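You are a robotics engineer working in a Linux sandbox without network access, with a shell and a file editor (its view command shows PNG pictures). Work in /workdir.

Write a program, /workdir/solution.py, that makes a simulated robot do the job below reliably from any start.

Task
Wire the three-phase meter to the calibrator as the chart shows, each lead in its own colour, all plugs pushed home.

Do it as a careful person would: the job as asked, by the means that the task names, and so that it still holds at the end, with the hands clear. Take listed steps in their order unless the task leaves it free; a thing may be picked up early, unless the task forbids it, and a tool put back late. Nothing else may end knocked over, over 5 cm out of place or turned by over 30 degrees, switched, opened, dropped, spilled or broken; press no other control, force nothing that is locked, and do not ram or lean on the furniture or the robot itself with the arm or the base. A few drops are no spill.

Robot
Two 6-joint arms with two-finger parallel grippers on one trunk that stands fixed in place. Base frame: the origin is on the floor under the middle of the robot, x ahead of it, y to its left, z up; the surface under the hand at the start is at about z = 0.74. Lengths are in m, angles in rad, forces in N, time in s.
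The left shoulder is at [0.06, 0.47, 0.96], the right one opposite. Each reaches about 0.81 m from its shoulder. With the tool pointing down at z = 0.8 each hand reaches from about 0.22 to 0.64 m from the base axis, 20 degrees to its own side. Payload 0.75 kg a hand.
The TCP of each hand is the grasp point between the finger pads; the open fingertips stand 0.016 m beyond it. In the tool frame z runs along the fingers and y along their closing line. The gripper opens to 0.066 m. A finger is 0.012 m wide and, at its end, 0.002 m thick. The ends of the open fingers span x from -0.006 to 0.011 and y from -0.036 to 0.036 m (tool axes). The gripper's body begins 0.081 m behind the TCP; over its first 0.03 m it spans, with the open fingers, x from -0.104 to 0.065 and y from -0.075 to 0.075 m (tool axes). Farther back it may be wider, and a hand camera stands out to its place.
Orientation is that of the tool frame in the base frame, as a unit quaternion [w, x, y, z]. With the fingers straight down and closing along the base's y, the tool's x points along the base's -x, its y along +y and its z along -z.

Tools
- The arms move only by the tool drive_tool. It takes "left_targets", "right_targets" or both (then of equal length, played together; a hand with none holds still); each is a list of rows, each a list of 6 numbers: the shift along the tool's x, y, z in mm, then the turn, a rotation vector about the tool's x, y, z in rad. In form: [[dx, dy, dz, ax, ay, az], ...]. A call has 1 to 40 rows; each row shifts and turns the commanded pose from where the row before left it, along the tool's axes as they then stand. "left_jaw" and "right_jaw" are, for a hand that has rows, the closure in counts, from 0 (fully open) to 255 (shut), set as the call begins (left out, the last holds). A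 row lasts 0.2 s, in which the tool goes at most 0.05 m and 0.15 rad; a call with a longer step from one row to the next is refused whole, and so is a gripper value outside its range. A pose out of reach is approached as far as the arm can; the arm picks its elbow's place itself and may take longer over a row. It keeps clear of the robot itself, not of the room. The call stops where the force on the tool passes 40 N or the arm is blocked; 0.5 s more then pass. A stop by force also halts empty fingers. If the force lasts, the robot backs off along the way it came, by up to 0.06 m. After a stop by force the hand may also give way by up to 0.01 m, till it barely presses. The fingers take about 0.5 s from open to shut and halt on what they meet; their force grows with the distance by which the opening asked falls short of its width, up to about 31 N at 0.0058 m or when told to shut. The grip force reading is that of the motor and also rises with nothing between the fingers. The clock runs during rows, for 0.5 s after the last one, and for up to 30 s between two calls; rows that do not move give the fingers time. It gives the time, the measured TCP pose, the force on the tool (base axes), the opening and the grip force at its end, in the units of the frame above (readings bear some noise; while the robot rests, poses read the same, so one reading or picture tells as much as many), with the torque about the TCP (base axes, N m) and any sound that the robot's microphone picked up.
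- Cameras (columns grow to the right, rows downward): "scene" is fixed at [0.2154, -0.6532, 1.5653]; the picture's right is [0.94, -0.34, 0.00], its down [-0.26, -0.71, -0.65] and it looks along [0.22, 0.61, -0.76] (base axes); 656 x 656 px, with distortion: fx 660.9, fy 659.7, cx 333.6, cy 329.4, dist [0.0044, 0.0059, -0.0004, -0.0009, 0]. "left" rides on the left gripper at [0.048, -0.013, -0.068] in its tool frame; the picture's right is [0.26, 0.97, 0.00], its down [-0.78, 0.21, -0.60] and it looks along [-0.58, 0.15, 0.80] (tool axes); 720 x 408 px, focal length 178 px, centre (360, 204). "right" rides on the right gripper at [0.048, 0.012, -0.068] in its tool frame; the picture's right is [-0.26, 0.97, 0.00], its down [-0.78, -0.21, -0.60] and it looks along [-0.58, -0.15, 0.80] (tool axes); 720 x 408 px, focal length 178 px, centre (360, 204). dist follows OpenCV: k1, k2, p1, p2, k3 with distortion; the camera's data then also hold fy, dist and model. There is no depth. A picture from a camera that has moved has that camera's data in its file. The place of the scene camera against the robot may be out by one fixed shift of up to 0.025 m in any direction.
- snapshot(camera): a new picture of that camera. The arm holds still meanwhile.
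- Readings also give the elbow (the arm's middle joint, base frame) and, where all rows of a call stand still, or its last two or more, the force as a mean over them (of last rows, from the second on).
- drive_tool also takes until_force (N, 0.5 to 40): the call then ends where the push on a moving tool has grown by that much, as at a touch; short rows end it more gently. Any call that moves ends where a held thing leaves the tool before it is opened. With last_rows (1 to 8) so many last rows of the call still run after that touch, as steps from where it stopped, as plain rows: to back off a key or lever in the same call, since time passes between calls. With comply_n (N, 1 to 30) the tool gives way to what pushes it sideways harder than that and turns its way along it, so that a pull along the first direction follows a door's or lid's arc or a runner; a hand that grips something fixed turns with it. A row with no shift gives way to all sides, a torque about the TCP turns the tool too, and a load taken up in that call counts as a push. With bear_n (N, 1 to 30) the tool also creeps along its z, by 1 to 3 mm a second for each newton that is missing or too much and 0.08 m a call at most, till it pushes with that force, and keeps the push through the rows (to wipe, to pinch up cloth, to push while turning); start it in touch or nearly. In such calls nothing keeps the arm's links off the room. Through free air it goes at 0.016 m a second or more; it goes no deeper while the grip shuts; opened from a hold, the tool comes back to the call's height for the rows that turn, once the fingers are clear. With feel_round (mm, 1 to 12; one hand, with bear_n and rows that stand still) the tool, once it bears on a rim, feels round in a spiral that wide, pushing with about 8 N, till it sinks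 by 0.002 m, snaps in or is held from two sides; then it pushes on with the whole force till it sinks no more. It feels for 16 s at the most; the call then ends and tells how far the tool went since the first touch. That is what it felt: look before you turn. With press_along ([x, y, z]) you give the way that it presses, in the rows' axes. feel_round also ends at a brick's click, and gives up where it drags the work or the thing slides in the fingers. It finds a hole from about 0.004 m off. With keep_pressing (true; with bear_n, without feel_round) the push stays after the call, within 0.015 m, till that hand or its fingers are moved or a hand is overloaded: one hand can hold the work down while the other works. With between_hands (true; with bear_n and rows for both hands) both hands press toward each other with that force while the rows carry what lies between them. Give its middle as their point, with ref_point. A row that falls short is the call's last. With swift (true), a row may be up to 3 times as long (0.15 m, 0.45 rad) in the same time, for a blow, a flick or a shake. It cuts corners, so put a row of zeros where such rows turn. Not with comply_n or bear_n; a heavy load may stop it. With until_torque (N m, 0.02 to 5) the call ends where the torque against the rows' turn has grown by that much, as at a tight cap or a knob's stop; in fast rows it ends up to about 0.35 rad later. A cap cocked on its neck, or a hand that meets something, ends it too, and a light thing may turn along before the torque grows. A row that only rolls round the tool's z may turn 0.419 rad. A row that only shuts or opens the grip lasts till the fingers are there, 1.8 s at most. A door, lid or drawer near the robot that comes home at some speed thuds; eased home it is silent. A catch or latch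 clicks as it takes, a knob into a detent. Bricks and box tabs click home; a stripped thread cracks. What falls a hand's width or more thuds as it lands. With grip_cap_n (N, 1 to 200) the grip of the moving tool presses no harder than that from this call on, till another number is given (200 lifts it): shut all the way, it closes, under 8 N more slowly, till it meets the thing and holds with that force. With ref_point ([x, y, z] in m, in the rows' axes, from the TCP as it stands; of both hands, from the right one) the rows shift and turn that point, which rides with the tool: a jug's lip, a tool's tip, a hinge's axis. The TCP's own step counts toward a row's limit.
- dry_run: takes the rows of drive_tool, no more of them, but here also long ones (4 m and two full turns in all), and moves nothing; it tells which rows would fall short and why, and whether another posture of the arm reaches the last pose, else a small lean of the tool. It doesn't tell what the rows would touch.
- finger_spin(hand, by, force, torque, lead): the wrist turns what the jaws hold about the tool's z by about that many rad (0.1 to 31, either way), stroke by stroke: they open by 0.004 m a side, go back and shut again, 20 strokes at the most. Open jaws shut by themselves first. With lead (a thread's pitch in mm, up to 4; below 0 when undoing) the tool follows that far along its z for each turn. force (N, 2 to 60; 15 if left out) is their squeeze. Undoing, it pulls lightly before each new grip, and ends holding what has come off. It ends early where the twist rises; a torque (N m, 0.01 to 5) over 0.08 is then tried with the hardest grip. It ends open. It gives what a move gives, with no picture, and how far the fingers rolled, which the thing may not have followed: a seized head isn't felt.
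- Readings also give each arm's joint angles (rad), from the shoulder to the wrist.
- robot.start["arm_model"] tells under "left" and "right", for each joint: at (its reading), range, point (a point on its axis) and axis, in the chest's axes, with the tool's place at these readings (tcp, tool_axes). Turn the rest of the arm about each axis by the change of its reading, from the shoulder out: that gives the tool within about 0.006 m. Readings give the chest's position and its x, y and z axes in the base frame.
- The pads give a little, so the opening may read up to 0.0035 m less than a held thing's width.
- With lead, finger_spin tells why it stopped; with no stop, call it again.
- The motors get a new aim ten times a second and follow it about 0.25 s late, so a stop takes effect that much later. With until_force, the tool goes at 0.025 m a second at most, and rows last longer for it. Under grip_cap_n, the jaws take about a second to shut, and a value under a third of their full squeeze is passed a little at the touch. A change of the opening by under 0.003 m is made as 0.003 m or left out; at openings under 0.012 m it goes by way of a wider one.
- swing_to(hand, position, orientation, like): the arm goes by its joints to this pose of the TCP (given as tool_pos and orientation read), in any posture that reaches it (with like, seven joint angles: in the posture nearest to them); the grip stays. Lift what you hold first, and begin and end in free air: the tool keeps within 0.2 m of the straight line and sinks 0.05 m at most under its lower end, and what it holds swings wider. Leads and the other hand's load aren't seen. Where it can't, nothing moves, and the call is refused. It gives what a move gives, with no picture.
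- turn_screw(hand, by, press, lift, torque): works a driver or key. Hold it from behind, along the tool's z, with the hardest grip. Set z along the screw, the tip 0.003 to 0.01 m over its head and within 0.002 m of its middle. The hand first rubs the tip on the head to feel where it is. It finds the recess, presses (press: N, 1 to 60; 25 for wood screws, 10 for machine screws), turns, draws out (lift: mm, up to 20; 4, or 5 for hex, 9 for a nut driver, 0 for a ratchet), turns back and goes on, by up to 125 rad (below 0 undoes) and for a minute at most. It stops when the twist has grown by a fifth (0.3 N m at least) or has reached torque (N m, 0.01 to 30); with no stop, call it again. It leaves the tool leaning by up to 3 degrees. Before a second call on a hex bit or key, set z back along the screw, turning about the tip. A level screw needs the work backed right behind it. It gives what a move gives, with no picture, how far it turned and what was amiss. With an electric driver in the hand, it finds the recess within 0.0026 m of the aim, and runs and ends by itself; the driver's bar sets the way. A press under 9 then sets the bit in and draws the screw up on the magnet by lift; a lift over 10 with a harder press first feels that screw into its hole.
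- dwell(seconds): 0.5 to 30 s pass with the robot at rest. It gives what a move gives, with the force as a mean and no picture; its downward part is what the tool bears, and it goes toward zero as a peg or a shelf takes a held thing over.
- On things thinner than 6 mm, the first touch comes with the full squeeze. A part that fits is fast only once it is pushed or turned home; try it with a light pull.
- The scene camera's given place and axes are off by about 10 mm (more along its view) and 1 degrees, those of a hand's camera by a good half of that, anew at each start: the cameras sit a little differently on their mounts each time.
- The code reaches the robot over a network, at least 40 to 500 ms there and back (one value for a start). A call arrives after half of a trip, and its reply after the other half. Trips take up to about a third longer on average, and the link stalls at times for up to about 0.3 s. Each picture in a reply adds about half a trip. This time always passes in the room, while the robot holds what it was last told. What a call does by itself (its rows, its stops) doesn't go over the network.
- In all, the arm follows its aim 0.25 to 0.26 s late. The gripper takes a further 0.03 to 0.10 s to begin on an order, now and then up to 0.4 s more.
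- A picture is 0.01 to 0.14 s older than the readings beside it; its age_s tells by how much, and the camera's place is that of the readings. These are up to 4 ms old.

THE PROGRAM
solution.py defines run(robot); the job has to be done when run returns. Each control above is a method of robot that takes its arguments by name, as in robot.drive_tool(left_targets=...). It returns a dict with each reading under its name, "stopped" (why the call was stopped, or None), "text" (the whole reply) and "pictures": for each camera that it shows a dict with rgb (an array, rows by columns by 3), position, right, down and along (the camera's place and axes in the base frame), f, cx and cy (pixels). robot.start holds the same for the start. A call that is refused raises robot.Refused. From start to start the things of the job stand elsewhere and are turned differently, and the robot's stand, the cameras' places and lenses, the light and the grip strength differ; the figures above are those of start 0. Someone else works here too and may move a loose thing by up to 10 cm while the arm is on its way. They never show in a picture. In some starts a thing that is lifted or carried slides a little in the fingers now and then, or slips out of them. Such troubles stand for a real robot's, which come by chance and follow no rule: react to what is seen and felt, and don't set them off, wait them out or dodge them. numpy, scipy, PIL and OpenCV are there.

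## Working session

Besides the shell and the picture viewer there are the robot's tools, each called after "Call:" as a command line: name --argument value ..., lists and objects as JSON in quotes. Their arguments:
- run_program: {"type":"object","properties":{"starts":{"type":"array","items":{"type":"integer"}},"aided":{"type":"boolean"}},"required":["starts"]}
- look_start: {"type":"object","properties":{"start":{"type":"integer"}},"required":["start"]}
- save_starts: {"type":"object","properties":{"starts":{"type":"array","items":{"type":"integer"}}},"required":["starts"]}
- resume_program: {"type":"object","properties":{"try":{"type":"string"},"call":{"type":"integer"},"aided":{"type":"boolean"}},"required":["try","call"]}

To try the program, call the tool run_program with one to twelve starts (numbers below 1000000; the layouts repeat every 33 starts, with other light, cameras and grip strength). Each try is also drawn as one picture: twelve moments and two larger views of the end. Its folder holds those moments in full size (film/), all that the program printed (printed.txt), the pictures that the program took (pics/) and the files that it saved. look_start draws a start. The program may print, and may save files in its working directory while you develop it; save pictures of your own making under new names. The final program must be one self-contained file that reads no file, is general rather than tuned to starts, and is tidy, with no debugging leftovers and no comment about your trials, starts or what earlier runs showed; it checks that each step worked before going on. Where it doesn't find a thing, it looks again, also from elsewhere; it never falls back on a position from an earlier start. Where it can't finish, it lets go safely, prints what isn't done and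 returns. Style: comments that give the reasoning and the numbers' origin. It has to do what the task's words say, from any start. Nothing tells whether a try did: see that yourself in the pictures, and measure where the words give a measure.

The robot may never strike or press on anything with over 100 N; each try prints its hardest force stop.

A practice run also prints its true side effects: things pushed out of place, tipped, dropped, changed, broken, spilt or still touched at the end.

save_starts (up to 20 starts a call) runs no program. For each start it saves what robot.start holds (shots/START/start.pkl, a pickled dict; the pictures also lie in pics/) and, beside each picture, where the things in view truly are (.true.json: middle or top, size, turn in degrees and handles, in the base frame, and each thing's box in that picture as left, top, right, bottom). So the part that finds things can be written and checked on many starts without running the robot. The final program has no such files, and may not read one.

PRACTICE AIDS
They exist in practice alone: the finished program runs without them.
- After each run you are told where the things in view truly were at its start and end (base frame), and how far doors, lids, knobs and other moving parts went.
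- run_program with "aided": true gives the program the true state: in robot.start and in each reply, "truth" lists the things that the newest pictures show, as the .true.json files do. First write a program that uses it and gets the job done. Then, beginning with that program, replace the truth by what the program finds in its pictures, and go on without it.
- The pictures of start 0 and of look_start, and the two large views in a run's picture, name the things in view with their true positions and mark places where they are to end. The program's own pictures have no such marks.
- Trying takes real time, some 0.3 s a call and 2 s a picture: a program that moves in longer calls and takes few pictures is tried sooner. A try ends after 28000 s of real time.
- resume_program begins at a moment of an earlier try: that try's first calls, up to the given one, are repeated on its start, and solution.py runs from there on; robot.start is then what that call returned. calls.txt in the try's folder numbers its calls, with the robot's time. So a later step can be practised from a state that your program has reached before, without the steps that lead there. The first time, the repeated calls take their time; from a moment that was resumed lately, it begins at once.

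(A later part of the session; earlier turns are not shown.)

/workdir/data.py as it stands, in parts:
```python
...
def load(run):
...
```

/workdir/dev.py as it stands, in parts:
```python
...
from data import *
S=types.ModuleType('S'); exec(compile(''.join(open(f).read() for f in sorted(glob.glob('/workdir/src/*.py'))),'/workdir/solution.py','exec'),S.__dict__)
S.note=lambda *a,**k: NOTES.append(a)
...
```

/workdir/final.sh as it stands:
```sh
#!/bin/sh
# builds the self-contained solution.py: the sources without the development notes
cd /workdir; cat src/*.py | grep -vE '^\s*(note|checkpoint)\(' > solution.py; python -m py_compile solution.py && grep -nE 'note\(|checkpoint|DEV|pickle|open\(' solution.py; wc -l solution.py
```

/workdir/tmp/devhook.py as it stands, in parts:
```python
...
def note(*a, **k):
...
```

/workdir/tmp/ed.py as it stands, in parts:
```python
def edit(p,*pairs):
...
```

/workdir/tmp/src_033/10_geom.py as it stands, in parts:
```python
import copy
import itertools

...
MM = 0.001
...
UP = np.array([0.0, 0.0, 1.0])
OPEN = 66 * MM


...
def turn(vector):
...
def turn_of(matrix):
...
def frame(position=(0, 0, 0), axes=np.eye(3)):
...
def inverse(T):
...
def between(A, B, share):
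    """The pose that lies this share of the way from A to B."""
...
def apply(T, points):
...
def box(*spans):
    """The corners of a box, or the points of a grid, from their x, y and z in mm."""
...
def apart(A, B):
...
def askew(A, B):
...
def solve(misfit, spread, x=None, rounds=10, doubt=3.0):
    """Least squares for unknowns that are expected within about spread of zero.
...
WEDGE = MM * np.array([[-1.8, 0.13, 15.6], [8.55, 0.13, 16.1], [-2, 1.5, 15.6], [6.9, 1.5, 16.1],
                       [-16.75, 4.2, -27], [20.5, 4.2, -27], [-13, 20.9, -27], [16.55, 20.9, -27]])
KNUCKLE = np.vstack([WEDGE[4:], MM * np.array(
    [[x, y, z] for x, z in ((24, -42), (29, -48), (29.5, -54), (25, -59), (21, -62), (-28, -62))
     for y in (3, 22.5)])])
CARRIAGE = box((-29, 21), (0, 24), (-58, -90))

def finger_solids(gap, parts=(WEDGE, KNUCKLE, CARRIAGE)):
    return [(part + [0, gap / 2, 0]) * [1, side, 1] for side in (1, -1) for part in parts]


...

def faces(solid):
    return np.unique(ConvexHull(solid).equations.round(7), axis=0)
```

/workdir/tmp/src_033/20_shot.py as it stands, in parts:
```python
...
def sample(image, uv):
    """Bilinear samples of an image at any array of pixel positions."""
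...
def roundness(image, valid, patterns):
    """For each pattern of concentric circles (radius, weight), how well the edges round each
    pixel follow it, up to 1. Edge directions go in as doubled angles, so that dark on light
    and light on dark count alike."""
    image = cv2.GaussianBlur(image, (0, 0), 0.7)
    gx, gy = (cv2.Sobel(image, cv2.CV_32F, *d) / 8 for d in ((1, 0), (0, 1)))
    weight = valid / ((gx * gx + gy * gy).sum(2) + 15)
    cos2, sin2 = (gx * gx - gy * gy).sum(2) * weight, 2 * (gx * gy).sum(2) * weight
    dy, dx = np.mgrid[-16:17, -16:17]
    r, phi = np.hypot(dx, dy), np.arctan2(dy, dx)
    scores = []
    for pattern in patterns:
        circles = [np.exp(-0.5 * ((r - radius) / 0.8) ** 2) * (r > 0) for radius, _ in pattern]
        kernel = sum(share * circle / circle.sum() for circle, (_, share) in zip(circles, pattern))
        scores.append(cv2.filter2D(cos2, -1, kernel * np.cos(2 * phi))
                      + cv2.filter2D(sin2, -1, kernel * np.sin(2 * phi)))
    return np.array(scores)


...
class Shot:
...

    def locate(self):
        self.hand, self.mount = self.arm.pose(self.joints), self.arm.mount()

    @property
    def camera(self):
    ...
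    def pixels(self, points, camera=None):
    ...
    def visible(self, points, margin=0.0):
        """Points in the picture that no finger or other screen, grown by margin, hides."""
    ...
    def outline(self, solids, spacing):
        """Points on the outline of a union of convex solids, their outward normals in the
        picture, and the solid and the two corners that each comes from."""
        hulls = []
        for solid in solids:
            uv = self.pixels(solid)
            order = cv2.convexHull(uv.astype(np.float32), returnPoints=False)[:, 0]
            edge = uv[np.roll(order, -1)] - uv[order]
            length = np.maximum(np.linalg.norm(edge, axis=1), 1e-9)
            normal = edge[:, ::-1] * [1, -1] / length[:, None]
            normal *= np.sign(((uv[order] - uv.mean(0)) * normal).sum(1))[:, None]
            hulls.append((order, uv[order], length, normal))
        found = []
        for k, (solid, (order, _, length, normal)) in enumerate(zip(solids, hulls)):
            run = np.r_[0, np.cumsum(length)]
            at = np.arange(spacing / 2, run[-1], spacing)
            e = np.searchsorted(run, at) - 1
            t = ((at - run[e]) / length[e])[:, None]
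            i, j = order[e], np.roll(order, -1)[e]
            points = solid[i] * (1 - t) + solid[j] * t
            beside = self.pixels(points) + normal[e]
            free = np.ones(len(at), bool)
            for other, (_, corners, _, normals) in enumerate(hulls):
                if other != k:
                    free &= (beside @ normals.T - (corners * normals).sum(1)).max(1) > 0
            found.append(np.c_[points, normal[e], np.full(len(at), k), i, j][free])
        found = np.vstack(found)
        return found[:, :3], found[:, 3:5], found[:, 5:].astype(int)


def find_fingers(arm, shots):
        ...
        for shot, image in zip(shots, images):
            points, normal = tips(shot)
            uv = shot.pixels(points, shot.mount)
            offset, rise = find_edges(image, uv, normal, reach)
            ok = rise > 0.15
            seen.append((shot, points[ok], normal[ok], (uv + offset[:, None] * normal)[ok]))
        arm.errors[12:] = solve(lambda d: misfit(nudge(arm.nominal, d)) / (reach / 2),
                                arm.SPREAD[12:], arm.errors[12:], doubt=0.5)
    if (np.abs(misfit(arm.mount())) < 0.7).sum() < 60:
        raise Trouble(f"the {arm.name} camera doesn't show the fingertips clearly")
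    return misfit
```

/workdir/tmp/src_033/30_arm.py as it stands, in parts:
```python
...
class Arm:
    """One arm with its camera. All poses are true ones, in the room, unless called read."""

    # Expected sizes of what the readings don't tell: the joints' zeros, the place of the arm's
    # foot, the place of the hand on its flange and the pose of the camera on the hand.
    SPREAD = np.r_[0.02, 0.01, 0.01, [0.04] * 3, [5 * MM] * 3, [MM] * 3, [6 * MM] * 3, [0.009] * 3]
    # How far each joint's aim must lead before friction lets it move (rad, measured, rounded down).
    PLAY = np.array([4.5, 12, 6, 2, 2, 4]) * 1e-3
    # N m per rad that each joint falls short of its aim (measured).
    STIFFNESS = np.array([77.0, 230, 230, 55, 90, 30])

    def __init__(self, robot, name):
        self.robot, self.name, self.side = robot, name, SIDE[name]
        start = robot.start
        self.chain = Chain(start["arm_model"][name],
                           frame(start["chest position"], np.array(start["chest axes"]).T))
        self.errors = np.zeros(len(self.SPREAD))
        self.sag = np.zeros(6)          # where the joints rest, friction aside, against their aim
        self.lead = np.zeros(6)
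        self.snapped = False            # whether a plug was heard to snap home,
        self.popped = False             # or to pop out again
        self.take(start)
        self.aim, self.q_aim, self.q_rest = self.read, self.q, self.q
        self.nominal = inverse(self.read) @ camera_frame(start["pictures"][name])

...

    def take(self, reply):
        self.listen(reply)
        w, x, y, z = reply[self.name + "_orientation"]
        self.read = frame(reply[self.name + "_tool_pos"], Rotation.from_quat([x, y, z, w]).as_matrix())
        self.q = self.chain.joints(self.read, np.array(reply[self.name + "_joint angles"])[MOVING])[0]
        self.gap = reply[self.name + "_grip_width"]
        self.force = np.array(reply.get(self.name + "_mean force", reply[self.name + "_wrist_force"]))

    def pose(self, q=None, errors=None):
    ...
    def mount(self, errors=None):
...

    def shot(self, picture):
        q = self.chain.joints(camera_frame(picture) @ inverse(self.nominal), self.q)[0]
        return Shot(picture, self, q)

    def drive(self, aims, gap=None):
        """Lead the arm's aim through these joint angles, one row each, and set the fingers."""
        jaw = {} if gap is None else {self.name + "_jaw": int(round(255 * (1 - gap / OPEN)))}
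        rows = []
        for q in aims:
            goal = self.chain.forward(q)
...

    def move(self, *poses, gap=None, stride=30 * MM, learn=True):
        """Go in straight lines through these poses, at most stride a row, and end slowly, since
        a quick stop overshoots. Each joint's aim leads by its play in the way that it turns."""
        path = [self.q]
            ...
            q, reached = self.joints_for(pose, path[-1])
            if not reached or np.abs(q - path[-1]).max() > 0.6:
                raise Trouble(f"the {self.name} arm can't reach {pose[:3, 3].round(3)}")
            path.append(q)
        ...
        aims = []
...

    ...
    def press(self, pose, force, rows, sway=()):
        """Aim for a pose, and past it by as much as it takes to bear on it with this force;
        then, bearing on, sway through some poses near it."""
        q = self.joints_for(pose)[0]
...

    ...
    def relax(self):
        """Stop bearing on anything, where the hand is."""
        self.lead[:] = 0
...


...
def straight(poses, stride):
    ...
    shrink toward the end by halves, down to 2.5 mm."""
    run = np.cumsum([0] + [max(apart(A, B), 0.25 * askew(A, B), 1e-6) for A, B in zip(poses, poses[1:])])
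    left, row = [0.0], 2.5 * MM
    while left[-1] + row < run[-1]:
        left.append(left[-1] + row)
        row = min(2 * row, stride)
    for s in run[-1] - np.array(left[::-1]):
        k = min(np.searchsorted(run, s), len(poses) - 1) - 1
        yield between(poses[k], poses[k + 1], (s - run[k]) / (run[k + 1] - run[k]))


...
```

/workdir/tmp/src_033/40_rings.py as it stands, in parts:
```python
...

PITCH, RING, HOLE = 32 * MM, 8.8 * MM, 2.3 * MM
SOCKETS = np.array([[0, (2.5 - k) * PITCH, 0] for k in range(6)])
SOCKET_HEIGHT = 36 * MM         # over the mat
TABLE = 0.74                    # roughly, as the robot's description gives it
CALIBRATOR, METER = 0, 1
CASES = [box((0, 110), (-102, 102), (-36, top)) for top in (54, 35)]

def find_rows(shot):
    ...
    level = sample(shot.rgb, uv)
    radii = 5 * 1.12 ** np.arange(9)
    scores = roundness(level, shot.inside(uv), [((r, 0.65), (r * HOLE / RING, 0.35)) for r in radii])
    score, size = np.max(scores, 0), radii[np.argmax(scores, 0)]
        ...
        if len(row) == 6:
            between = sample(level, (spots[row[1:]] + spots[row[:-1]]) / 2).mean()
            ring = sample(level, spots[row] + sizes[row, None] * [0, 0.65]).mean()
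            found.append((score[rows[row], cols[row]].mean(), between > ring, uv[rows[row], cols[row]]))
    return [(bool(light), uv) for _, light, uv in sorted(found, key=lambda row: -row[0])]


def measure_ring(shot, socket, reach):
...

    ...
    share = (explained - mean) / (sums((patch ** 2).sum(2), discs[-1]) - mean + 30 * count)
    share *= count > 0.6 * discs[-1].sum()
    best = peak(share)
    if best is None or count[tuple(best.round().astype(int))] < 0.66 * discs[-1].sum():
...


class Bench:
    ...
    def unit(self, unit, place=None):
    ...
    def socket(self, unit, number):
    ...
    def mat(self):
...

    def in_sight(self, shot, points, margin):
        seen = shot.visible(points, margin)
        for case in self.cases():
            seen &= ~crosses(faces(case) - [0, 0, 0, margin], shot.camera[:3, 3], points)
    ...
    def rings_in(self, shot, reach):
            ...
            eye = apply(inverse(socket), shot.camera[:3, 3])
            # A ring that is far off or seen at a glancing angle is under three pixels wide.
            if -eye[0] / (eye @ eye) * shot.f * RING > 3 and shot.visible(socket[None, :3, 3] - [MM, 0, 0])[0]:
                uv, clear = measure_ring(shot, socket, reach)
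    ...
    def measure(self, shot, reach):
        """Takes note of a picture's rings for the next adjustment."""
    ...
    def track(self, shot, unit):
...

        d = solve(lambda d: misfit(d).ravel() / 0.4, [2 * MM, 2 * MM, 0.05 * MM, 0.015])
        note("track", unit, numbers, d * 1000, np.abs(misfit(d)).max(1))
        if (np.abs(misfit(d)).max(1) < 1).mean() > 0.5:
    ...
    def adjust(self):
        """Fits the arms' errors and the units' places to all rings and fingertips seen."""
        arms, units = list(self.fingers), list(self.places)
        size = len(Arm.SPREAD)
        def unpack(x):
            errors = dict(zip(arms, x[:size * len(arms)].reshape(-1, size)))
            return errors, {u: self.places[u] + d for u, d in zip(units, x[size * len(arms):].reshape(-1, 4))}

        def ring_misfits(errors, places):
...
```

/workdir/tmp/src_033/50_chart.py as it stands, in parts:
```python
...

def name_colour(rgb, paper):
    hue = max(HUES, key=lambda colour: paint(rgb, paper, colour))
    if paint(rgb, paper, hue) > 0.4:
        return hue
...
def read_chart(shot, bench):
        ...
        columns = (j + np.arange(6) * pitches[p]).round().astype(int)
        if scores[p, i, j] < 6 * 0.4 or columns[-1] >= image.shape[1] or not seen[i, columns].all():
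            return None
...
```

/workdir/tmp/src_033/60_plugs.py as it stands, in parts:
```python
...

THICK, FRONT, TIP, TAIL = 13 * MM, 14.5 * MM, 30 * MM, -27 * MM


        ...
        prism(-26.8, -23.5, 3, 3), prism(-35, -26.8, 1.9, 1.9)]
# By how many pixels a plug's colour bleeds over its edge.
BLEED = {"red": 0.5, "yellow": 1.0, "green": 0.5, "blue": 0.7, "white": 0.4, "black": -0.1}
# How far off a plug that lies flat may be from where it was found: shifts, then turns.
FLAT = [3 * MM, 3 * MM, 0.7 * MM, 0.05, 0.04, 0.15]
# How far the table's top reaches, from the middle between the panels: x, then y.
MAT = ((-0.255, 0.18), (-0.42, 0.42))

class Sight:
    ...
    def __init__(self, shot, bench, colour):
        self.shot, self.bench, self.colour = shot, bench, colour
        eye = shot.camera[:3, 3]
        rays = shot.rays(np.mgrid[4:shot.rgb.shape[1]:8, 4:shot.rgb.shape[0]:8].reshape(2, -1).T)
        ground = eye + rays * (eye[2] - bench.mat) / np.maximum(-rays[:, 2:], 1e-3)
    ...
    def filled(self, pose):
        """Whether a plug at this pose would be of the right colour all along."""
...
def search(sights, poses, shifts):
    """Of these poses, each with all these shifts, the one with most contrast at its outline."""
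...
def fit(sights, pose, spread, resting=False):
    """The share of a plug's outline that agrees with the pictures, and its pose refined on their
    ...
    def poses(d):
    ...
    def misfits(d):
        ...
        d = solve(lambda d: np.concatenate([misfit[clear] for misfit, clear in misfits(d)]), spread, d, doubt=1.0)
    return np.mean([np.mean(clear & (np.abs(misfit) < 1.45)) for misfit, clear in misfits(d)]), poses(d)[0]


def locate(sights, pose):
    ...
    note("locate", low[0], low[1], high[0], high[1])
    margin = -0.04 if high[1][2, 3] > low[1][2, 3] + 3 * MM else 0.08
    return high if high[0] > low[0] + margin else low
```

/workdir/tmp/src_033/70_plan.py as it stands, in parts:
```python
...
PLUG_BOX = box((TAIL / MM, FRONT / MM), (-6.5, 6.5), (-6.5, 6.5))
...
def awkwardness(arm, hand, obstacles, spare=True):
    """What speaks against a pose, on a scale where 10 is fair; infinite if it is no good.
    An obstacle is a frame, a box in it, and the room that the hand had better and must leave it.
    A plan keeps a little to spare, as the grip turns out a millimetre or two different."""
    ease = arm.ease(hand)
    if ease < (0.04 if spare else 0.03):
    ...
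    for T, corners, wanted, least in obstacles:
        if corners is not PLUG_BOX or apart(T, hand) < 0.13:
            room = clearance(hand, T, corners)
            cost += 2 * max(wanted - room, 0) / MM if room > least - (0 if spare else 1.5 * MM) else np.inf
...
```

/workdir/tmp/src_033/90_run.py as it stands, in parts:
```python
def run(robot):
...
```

```bash
cd /workdir && df -h . | tail -1; OMP_NUM_THREADS=1 python - <<'E'
import glob,pickle,numpy as np
for d in sorted(glob.glob('runs/02[78]*')+glob.glob('runs/03[03]*')):
    fs=sorted(glob.glob(d+'/shot_*.pkl'))
    seen={}
    for f in fs[::3]:
        t=pickle.load(open(f,'rb')).get('truth') or []
        for e in t:
            if 'plug' in e['name'] or 'lead' in e['name']: continue
            c=e.get('centre') or e.get('top')
            if c is None: continue
            seen.setdefault(e['name'],[]).append(c)
    print(d[5:],len(fs),{k:(np.ptp(np.array(v),axis=0)*1000).round(0).tolist() for k,v in seen.items() if np.ptp(np.array(v),axis=0).max()>0.0015 and 'socket' not in k})
print(list(seen))
E
```

```text
/dev/vda        252G  9.3G   72G  12% /
027_start2 132 {}
027_start4 145 {}
027_start7 139 {}
027_start9 133 {}
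028_start11 153 {}
028_start12 146 {}
028_start6 139 {}
028_start8 144 {}
030_start10 170 {}
030_start15 221 {}
030_start331 181 {}
030_start467 176 {}
033_start10 146 {}
033_start108 151 {}
033_start15 145 {}
033_start34 151 {}
[]
```

```bash
cd /workdir && OMP_NUM_THREADS=1 python - <<'E'
import glob,pickle,numpy as np
d='runs/033_start34'
fs=sorted(glob.glob(d+'/shot_*.pkl'))
names=set()
for f in fs[::5]:
    t=pickle.load(open(f,'rb')).get('truth') or []
    names|={e['name'] for e in t}
print(names)
# movement of untouched leads between first and later sights
for d in sorted(glob.glob('runs/02[789]*')+glob.glob('runs/03[03]*')):
    big=[]
    for l in open(d+'/note.txt'):
        w=l.split()
        if len(w)>3 and w[2]=='close':
            v=[float(x.strip('<>')) for x in w[11:14]]
            if np.hypot(v[0],v[1])>4: big.append((w[0],w[3],v))
        if len(w)>3 and w[2].startswith('TROUBLE'): big.append(' '.join(w[:12]))
        if len(w)>3 and w[2]=='refind' and 0: big.append(l.strip())
    print(d[5:],big)
E
grep -h refind runs/033*/note.txt
```

```text
{'black plug', 'red plug', 'green plug', 'green lead', 'yellow lead', 'black lead', 'yellow plug', 'white lead', 'red lead', 'blue lead', 'blue plug'}
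027_start2 []
027_start4 []
027_start7 []
027_start9 []
028_start11 []
028_start12 []
028_start6 []
028_start8 []
029_start10 ['288 634s TROUBLE the left arm was stopped: stopped in row 10']
029_start1005 []
029_start108 []
029_start14 []
029_start15 ["473 825s TROUBLE the white plug's pin doesn't find its socket", "579 984s TROUBLE the white plug's pin doesn't find its socket", "704 1205s TROUBLE the black plug's pin doesn't find its socket"]
029_start2022 []
029_start215 []
029_start331 []
029_start34 ['261 482s TROUBLE the red plug sits too badly in the fingers']
029_start38 []
029_start467 ['137 299s TROUBLE the left arm was stopped: stopped in row 6']
029_start73 []
030_start10 []
030_start15 ["584 1018s TROUBLE the black plug's pin doesn't find its socket", "692 1193s TROUBLE the black plug's pin doesn't find its socket"]
030_start331 ['273 525s TROUBLE the red plug sits too badly in the fingers']
030_start467 []
033_start10 []
033_start108 []
033_start15 []
033_start34 []
71 160s refind 0 [ 0.21 -0.02 -0.    0.31]
73 162s refind 1 [ 0.84 -0.56 -0.   -0.25]
106 240s refind 1 [-1.58  1.87  0.    9.27]
62 127s refind 0 [-1.2  -0.51  0.   -4.53]
65 135s refind 1 [-0.19 -0.33  0.   -0.14]
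92 192s refind 0 [ 0.21 -0.15 -0.    0.19]
95 201s refind 1 [-0.13 -0.62  0.    6.16]
133 276s refind 0 [ 0.6   0.18 -0.    3.55]
69 130s refind 0 [-0.42 -0.19  0.   -3.47]
71 132s refind 1 [ 1.78 -1.91 -0.   -3.37]
104 196s refind 1 [ 1.75 -1.63 -0.   -9.22]
64 119s refind 0 [ 0.79  0.07 -0.    4.49]
67 127s refind 1 [ 0.29  0.11 -0.    1.13]
94 185s refind 0 [ 0.49  0.06 -0.    2.45]
97 192s refind 1 [ 0.14  0.44 -0.    1.06]
134 259s refind 0 [ 0.33 -0.02 -0.    1.58]
```

```bash
cd /workdir && ./final.sh; awk 'length>108{print FILENAME":"FNR": "length}' solution.py | wc -l; awk 'length>108{print FNR": "$0}' solution.py; python -m pyflakes --version; python -m pylint --version; python -m flake8 --version; grep -l "clearly seen" runs/0[23]*/printed.txt; python - <<'E'
import ast,collections
src=open('solution.py').read(); t=ast.parse(src)
loads=collections.Counter()
for n in ast.walk(t):
    if isinstance(n,ast.Name) and isinstance(n.ctx,ast.Load): loads[n.id]+=1
    if isinstance(n,ast.Attribute) and isinstance(n.ctx,ast.Load): loads[n.attr]+=1
for n in ast.walk(t):
    if isinstance(n,(ast.FunctionDef,ast.ClassDef)) and not loads[n.name] and not n.name.startswith('__'): print('unused def',n.name)
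    if isinstance(n,ast.Attribute) and isinstance(n.ctx,ast.Store) and not loads[n.attr]: print('unused attr',n.attr)
for n in t.body:
    if isinstance(n,ast.Assign):
        for m in ast.walk(n):
            if isinstance(m,ast.Name) and isinstance(m.ctx,ast.Store) and not loads[m.id]: print('unused const',m.id)
for f in ast.walk(t):
    if isinstance(f,ast.FunctionDef):
        L={m.id for m in ast.walk(f) if isinstance(m,ast.Name) and isinstance(m.ctx,ast.Load)}
        S={m.id for m in ast.walk(f) if isinstance(m,ast.Name) and isinstance(m.ctx,ast.Store)}|{a.arg for a in f.args.args}
        if S-L-{'_'}: print(f.name,S-L-{'_'})
        top={n.name for n in t.body if isinstance(n,(ast.FunctionDef,ast.ClassDef))}
        if S&top: print('shadow',f.name,S&top)
E
```

```text
1646 solution.py
36
48:     return frame(A[:3, 3] + share * (B - A)[:3, 3], turn(share * turn_of(B[:3, :3] @ A[:3, :3].T)) @ A[:3, :3])
625:             if -eye[0] / (eye @ eye) * shot.f * RING > 3 and shot.visible(socket[None, :3, 3] - [MM, 0, 0])[0]:
658:             return errors, {u: self.places[u] + d for u, d in zip(units, x[size * len(arms):].reshape(-1, 4))}
788:         if apply(inverse(shot.camera), pose[:3, 3])[2] < 40 * MM or not shot.inside(shot.pixels(pose[:3, 3])):
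812:         inside, outside = (sample(self.blurred[blur], uv + way * max(1.5 * scale, 1.2) * normal) for way in (-1, 1))
826:         return lambda pose: ((self.shot.pixels(apply(pose, local)) - edge) * normal).sum(1) / noise, rise > 0.15
855:         small, large = (cv2.morphologyEx(plan, cv2.MORPH_OPEN, cv2.getStructuringElement(cv2.MORPH_ELLIPSE, (k, k)))
865:             agree, pose = fit([self], search([self], poses, box(range(-14, 15, 2), np.arange(-6, 7, 1.5), [0])), FLAT)
866:             if agree > 0.4 and self.filled(pose) and all(apart(pose, other) > 10 * MM for _, other in found):
909:         d = solve(lambda d: np.concatenate([misfit[clear] for misfit, clear in misfits(d)]), spread, d, doubt=1.0)
929:              for height in range(0, 50, 3) for slope in np.radians(range(-30, 31, 10)) for roll in (0, np.pi / 4)]
990:     return frame(local[:3, 3] - level * local[1, 3] / level[1], np.c_[along, [0, 1, 0], np.cross(along, [0, 1, 0])])
995:     hands = [target @ frame(axes=turn([roll, 0, 0])) @ inverse(grip) for roll in np.radians(range(-24, 25, 6))]
1040:         (0.41, 0.02, 0.87, 0), (0.39, 0.04, 0.9, -25), (0.39, 0.1, 0.9, 25), (0.36, 0, 0.92, 0), (0.42, 0.2, 0.88, 0))]
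1078:         arm.move(lifted(now, max(level - now[2, 3], 0)), lifted(hand, max(level - hand[2, 3], 0)), hand, gap=gap)
1089:         arm.move(lifted(now, in_front(now)[2, 3] - now[2, 3]), in_front(now), in_front(hand), hand, stride=18 * MM)
1134:         views = [(0.10, 0.10, 0.18, 45, -30, 0), (0.10, 0.0, 0.11, 30, 30, 0), (0.08, 0.05, 0.09, 25, 0, -25),
1135:                  (0.08, 0.12, 0.09, 25, 0, 20), (0.055, 0.08, 0.09, 5, 0, 0), (0.065, 0.16, 0.08, 35, -40, 0),
1136:                  (0.12, 0.03, 0.07, 30, -50, 0), (0.065, 0.04, 0.08, 25, 0, 0), (0.09, 0.22, 0.08, 25, -20, 0)]
1139:             hand = hand_at((bench.middle[0, 3] - back, side * y, bench.mat + z), tilt, side * yaw, side * roll)
1171:             for back, y, z, tilt in ((0.025, 0.02, 0.25, 60), (0.05, 0.0, 0.28, 62), (0.04, 0.07, 0.26, 55)):
1172:                 self.travel(arm, hand_at((bench.middle[0, 3] - back, arm.side * y, bench.mat + z), tilt), OPEN)
1185:             hand = hand_at((point[0] - 0.02 - short / 2, point[1] + np.sign(arm.side * 0.3 - point[1]) * short / 2,
1209:         sweep.sort(key=lambda point: min((np.linalg.norm(point - last) for last in points), default=point[1]))
1221:                 doubtful = agree < 0.9 and any(c == colour and apart(plug, T) < 8 * MM for c, T in self.mistaken)
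1274:             poses = [nudge(expected, [0, 0, 0, 0, pitch, 0]) for pitch in np.radians(range(-most, most + 1, step))]
1370:                     seen = [T for clear, T in self.sight(shot, other).lying() if clear > 0.7 and apart(T, plug) > 10 * MM]
1373:         last, plug = plug, locate([close, *sights], search([close], [plug], box(range(-6, 7), range(-4, 5), [0])))[1]
1415:             arm.move(drawn(hand, home, 30 * MM), drawn(hand, home, 55 * MM, 12 * MM), stride=8 * MM, learn=False)
1490:         clutter = np.nan_to_num(np.fmax.reduce([self.sight(shot, "black").clutter() for shot in shots]), nan=0.3)
1508:             turned = [hand_on(nudge(spot, [0.01, 0, 0, 0, 0, a]), 22, -6 * taker.side, self.bench.mat) for a in (-0.45, 0.45)]
1523:         passes = (plug[1, 3] - other[1, 3]) * np.sign(other[1, 3] - home[1, 3]) > 0 and abs(home[1, 3] - other[1, 3]) > 0.06
1528:         snagged = apart(home, other) > SLACK and any(apart(dragged, self.home(*end)) < 0.075 for end in self.fitted)
1529:         return (6 * passes + looped * (1 if self.span(colour) < 0.16 else 8) + (4 * snagged if direct else 2)
1558:         shots = [self.overlook((self.bench.middle[0, 3] - back, arm.side * y, 0), arm) for back, y in ((0.15, 0), (0.07, 0.02))]
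1572:                 self.carry(arm, hand_at((self.bench.middle[0, 3] - 0.12, 0.04 * arm.side, self.bench.mat + 0.11), 10))
unused const TIP
shadow straight {'run'}
shadow find_rows {'between'}
shadow outline {'run'}
park {'self'}
find {'clear'}
python3.13: No module named pyflakes
python3.13: No module named pylint
python3.13: No module named flake8
```

```bash
cd /workdir/tmp && cat ed.py && cat > e40.py <<'E'
from ed import *
S='/workdir/src/'
edit(S+'10_geom.py',
('import copy\n', '''"""Wires the three-phase meter to the calibrator as the chart shows.

The arms' readings are up to 25 mm off, while a socket only takes a pin that is within 2 mm of it.
So each arm first calibrates itself, with its hand camera, on the socket rings and on its own
fingertips. Then the chart is read. Lead by lead, each plug is found, taken from above, brought to
its socket and pushed harder and harder, till it is heard to snap home and is seen to be there.
A plug that only one arm reaches, for a socket that only the other does, is handed over on the mat.

The places of things and the wiring come from the pictures; only sizes are built in. Lengths are in
m and angles in rad unless said otherwise, and a pose is a 4 x 4 matrix in the robot's base frame.
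"""

import copy
'''),
('OPEN = 66 * MM\n','OPEN = 66 * MM      # the gripper\'s widest gap\n'),
('''    return frame(A[:3, 3] + share * (B - A)[:3, 3], turn(share * turn_of(B[:3, :3] @ A[:3, :3].T)) @ A[:3, :3])
''','''    swing = turn(share * turn_of(B[:3, :3] @ A[:3, :3].T))
    return frame(A[:3, 3] + share * (B - A)[:3, 3], swing @ A[:3, :3])
'''),
('''def faces(solid):
''','''def faces(solid):
    """The planes that bound a convex solid, as rows of outward normal and offset."""
'''),
('''def finger_solids(gap, parts=(WEDGE, KNUCKLE, CARRIAGE)):
''','''def finger_solids(gap, parts=(WEDGE, KNUCKLE, CARRIAGE)):
    """The corners of both fingers' convex parts at a gap, in tool axes."""
'''),
)
edit(S+'20_shot.py',
('''            run = np.r_[0, np.cumsum(length)]
            at = np.arange(spacing / 2, run[-1], spacing)
            e = np.searchsorted(run, at) - 1
            t = ((at - run[e]) / length[e])[:, None]
''','''            way = np.r_[0, np.cumsum(length)]
            at = np.arange(spacing / 2, way[-1], spacing)
            e = np.searchsorted(way, at) - 1
            t = ((at - way[e]) / length[e])[:, None]
'''),
('''    weight = valid / ((gx * gx + gy * gy).sum(2) + 15)
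''','''    weight = valid / ((gx * gx + gy * gy).sum(2) + 15)      # 15 keeps the grain from counting
'''),
('''    def locate(self):
        self.hand''','''    def locate(self):
        """Places the picture by what is now known of its arm's errors."""
        self.hand'''),
('''    if (np.abs(misfit(arm.mount())) < 0.7).sum() < 60:
''','''    if (np.abs(misfit(arm.mount())) < 0.7).sum() < 60:      # ten points for each unknown
'''),
)
edit(S+'30_arm.py',
('''    run = np.cumsum([0] + [max(apart(A, B), 0.25 * askew(A, B), 1e-6) for A, B in zip(poses, poses[1:])])
    left, row = [0.0], 2.5 * MM
    while left[-1] + row < run[-1]:
        left.append(left[-1] + row)
        row = min(2 * row, stride)
    for s in run[-1] - np.array(left[::-1]):
        k = min(np.searchsorted(run, s), len(poses) - 1) - 1
        yield between(poses[k], poses[k + 1], (s - run[k]) / (run[k + 1] - run[k]))
''','''    way = np.cumsum([0] + [max(apart(A, B), 0.25 * askew(A, B), 1e-6) for A, B in zip(poses, poses[1:])])
    left, row = [0.0], 2.5 * MM
    while left[-1] + row < way[-1]:
        left.append(left[-1] + row)
        row = min(2 * row, stride)
    for s in way[-1] - np.array(left[::-1]):
        k = min(np.searchsorted(way, s), len(poses) - 1) - 1
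        yield between(poses[k], poses[k + 1], (s - way[k]) / (way[k + 1] - way[k]))
'''),
('''    # Expected sizes of what the readings don't tell: the joints' zeros, the place of the arm's
    # foot, the place of the hand on its flange and the pose of the camera on the hand.
''','''    # Expected sizes of what the readings don't tell, after the robot's description: the joints'
    # zeros, the place of the arm's foot, the place of the hand on its flange and the pose of the
    # camera on the hand.
'''),
('''        self.lead = np.zeros(6)
''','''        self.lead = np.zeros(6)         # to which side of its play each joint's aim stands, -1 to 1
'''),
('''    def take(self, reply):
        self.listen''','''    def take(self, reply):
        """Takes over a reply's readings. The joint angles are refined on the finer read pose."""
        self.listen'''),
('''    def shot(self, picture):
''','''    def shot(self, picture):
        """A picture, with the joint angles that its camera's read pose stands for."""
'''),
('''        """Lead the arm's aim through these joint angles, one row each, and set the fingers."""''',
 '''        """Leads the arm's aim through these joint angles, one row each, and sets the fingers."""'''),
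('''        """Go in straight lines through these poses, at most stride a row, and end slowly, since
        a quick stop overshoots. Each joint's aim leads by its play in the way that it turns."""''',
 '''        """Goes in straight lines through these poses, at most stride a row, and ends slowly, since
        a quick stop overshoots. Each joint's aim leads by its play in the way that it turns.
        In free air, where the joints come to rest teaches their sag for the next move."""'''),
('''            if not reached or np.abs(q - path[-1]).max() > 0.6:
''','''            if not reached or np.abs(q - path[-1]).max() > 0.6:     # a jump means another posture
'''),
('''        """Aim for a pose, and past it by as much as it takes to bear on it with this force;
        then, bearing on, sway through some poses near it."""''',
'''        """Aims for a pose, and past it by as much as it takes to bear on it with this force;
        then, bearing on, sways through some poses near it."""'''),
('''"""Stop bearing on anything, where the hand is."""''','''"""Stops bearing on anything, where the hand is."""'''),
)
edit(S+'40_rings.py',
('''            between = sample(level, (spots[row[1:]] + spots[row[:-1]]) / 2).mean()
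''','''            panel = sample(level, (spots[row[1:]] + spots[row[:-1]]) / 2).mean()
'''),
('between > ring','panel > ring'),
('''PITCH, RING, HOLE = 32 * MM, 8.8 * MM, 2.3 * MM
''','''PITCH = 32 * MM
RING, HOLE = 8.8 * MM, 2.3 * MM     # radii
'''),
('''SOCKET_HEIGHT = 36 * MM         # over the mat
TABLE = 0.74                    # roughly, as the robot's description gives it
CALIBRATOR, METER = 0, 1
''','''SOCKET_HEIGHT = 36 * MM             # over the mat
TABLE = 0.74                        # roughly, as the robot's description gives it
CALIBRATOR, METER = 0, 1            # the calibrator has a light panel, the meter a dark one
'''),
('''    radii = 5 * 1.12 ** np.arange(9)
''','''    radii = 5 * 1.12 ** np.arange(9)        # pixels, for rings 0.14 to 0.35 m ahead
'''),
('''    share *= count > 0.6 * discs[-1].sum()
''','''    share *= count > 0.6 * discs[-1].sum()      # with a third of it hidden, a ring is no mark
'''),
('''            if -eye[0] / (eye @ eye) * shot.f * RING > 3 and shot.visible(socket[None, :3, 3] - [MM, 0, 0])[0]:
''','''            radius = -eye[0] / (eye @ eye) * shot.f * RING
            if radius > 3 and shot.visible(socket[None, :3, 3] - [MM, 0, 0])[0]:
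'''),
('''            # A ring that is far off or seen at a glancing angle is under three pixels wide.
''','''            # A ring that is far off or seen at a glancing angle is too small to measure.
'''),
('''            errors = dict(zip(arms, x[:size * len(arms)].reshape(-1, size)))
            return errors, {u: self.places[u] + d for u, d in zip(units, x[size * len(arms):].reshape(-1, 4))}
''','''            errors, shifts = np.split(x, [size * len(arms)])
            return (dict(zip(arms, errors.reshape(-1, size))),
                    {unit: self.places[unit] + d for unit, d in zip(units, shifts.reshape(-1, 4))})
'''),
('''        """Fits the arms' errors and the units' places to all rings and fingertips seen."""''',
 '''        """Fits the arms' errors and the units' places to all rings and fingertips seen.
        Returns, for each picture, how many pixels off its rings still are."""'''),
('''        d = solve(lambda d: misfit(d).ravel() / 0.4, [2 * MM, 2 * MM, 0.05 * MM, 0.015])
''','''        # It stays on the mat, and a push moves it by a millimetre or two at most.
        d = solve(lambda d: misfit(d).ravel() / 0.4, [2 * MM, 2 * MM, 0.05 * MM, 0.015])
'''),
('''    def in_sight(self, shot, points, margin):
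''','''    def in_sight(self, shot, points, margin):
        """Points that are visible in a picture and not behind a unit."""
'''),
)
edit(S+'50_chart.py',
('''def name_colour(rgb, paper):
''','''def name_colour(rgb, paper):
    """The colour of a dot printed on this paper."""
'''),
('''        if scores[p, i, j] < 6 * 0.4 or''','''        # Six dots must each show a good part of their circle, and none may be hidden.
        if scores[p, i, j] < 6 * 0.4 or'''),
)
edit(S+'60_plugs.py',
('THICK, FRONT, TIP, TAIL = 13 * MM, 14.5 * MM, 30 * MM, -27 * MM\n',
 'THICK = 13 * MM\nFRONT, TAIL = 14.5 * MM, -27 * MM       # where the pin and the cable begin\n'),
("# By how many pixels a plug's colour bleeds over its edge.\n","# By how many pixels a plug's colour bleeds over its edge in the hand cameras (measured).\n"),
("# How far the table's top reaches, from the middle between the panels: x, then y.\n","# How far the table's top reaches from the middle between the panels (measured): x, then y.\n"),
('''        eye = shot.camera[:3, 3]
        rays = shot.rays(np.mgrid''','''        # Light and colour cast differ between cameras, so colours are judged against the grey mat.
        eye = shot.camera[:3, 3]
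        rays = shot.rays(np.mgrid'''),
('''        if apply(inverse(shot.camera), pose[:3, 3])[2] < 40 * MM or not shot.inside(shot.pixels(pose[:3, 3])):
''','''        depth = apply(inverse(shot.camera), pose[:3, 3])[2]
        if depth < 40 * MM or not shot.inside(shot.pixels(pose[:3, 3])):
'''),
('''        inside, outside = (sample(self.blurred[blur], uv + way * max(1.5 * scale, 1.2) * normal) for way in (-1, 1))
''','''        across = max(1.5 * scale, 1.2) * normal
        inside, outside = sample(self.blurred[blur], uv - across), sample(self.blurred[blur], uv + across)
'''),
('''        return lambda pose: ((self.shot.pixels(apply(pose, local)) - edge) * normal).sum(1) / noise, rise > 0.15
''','''
        def misfit(pose):
            return ((self.shot.pixels(apply(pose, local)) - edge) * normal).sum(1) / noise

        return misfit, rise > 0.15
'''),
('''        small, large = (cv2.morphologyEx(plan, cv2.MORPH_OPEN, cv2.getStructuringElement(cv2.MORPH_ELLIPSE, (k, k)))
                        for k in (9, 35))
''','''        discs = (cv2.getStructuringElement(cv2.MORPH_ELLIPSE, (k, k)) for k in (9, 35))
        small, large = (cv2.morphologyEx(plan, cv2.MORPH_OPEN, disc) for disc in discs)
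'''),
('''        found = []
        for _ in range(40):''','''        shifts = box(range(-14, 15, 2), np.arange(-6, 7, 1.5), [0])     # a blob is somewhere on the body
        found = []
        for _ in range(40):'''),
('''            agree, pose = fit([self], search([self], poses, box(range(-14, 15, 2), np.arange(-6, 7, 1.5), [0])), FLAT)
            if agree > 0.4 and self.filled(pose) and all(apart(pose, other) > 10 * MM for _, other in found):
''','''            agree, pose = fit([self], search([self], poses, shifts), FLAT)
            if agree > 0.4 and self.filled(pose) and all(apart(pose, T) > 10 * MM for _, T in found):
'''),
('''        d = solve(lambda d: np.concatenate([misfit[clear] for misfit, clear in misfits(d)]), spread, d, doubt=1.0)
''','''        d = solve(lambda d: np.concatenate([r[clear] for r, clear in misfits(d)]), spread, d, doubt=1.0)
'''),
('''    return np.mean([np.mean(clear & (np.abs(misfit) < 1.45)) for misfit, clear in misfits(d)]), poses(d)[0]
''','''    return np.mean([np.mean(clear & (np.abs(r) < 1.45)) for r, clear in misfits(d)]), poses(d)[0]
'''),
('''             for height in range(0, 50, 3) for slope in np.radians(range(-30, 31, 10)) for roll in (0, np.pi / 4)]
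''','''             for height in range(0, 50, 3) for slope in np.radians(range(-30, 31, 10))
             for roll in (0, np.pi / 4)]
'''),
('''    margin = -0.04 if''','''    # The free pose has more ways to suit the pictures, so near the mat it has to do clearly better.
    margin = -0.04 if'''),
)
edit(S+'70_plan.py',
('''    return frame(local[:3, 3] - level * local[1, 3] / level[1], np.c_[along, [0, 1, 0], np.cross(along, [0, 1, 0])])
''','''    axes = np.c_[along, [0, 1, 0], np.cross(along, [0, 1, 0])]
    return frame(local[:3, 3] - level * local[1, 3] / level[1], axes)
'''),
('''    hands = [target @ frame(axes=turn([roll, 0, 0])) @ inverse(grip) for roll in np.radians(range(-24, 25, 6))]
''','''    hands = [target @ frame(axes=turn([roll, 0, 0])) @ inverse(grip)
             for roll in np.radians(range(-24, 25, 6))]
'''),
('''    """What speaks against a pose, on a scale where 10 is fair; infinite if it is no good.
    An obstacle''','''    """What speaks against a pose, on a scale where 10 is fair; infinite if it is no good.
    A roll of 10 degrees counts 3, a nearly stretched arm up to 20, each missing millimetre of room 2.

    An obstacle'''),
('''        if corners is not PLUG_BOX or apart(T, hand) < 0.13:
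''','''        if corners is not PLUG_BOX or apart(T, hand) < 0.13:    # the hand is 0.1 m in radius
'''),
)
E
python e40.py && cd .. && grep -n "TIP" -r src dev.py tmp/devhook.py | head
```

```text
def edit(p,*pairs):
    p='/workdir/'+p; s=open(p).read()
    for a,b in pairs:
        assert s.count(a)==1,(p,a,s.count(a)); s=s.replace(a,b)
    open(p,'w').write(s)
def span(p,a,b,new):
    p='/workdir/'+p; s=open(p).read(); assert s.count(a)==1,(a,s.count(a)); i=s.index(a); j=s.index(b,i+1) if b else len(s)
    open(p,'w').write(s[:i]+new+s[j:])Traceback (most recent call last):
  File "/workdir/tmp/e40.py", line 3, in <module>
    edit(S+'10_geom.py',
    ~~~~^^^^^^^^^^^^^^^^
    ('import copy\n', '''"""Wires the three-phase meter to the calibrator as the chart shows.
    ^^^^^^^^^^^^^^^^^^^^^^^^^^^^^^^^^^^^^^^^^^^^^^^^^^^^^^^^^^^^^^^^^^^^^^^^^^^^^^^^^^^^^^^^^
    ...<25 lines>...
    '''),
    ^^^^^
    )
    ^
  File "/workdir/tmp/ed.py", line 2, in edit
    p='/workdir/'+p; s=open(p).read()
                       ~~~~^^^
FileNotFoundError: [Errno 2] No such file or directory: '/workdir//workdir/src/10_geom.py'
```

```bash
cd /workdir/tmp && sed -i "s#^S='/workdir/src/'#S='src/'#" e40.py && python e40.py && cd .. && grep -n "TIP" -r src dev.py tmp/devhook.py | head
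```

```text
(no output)
```

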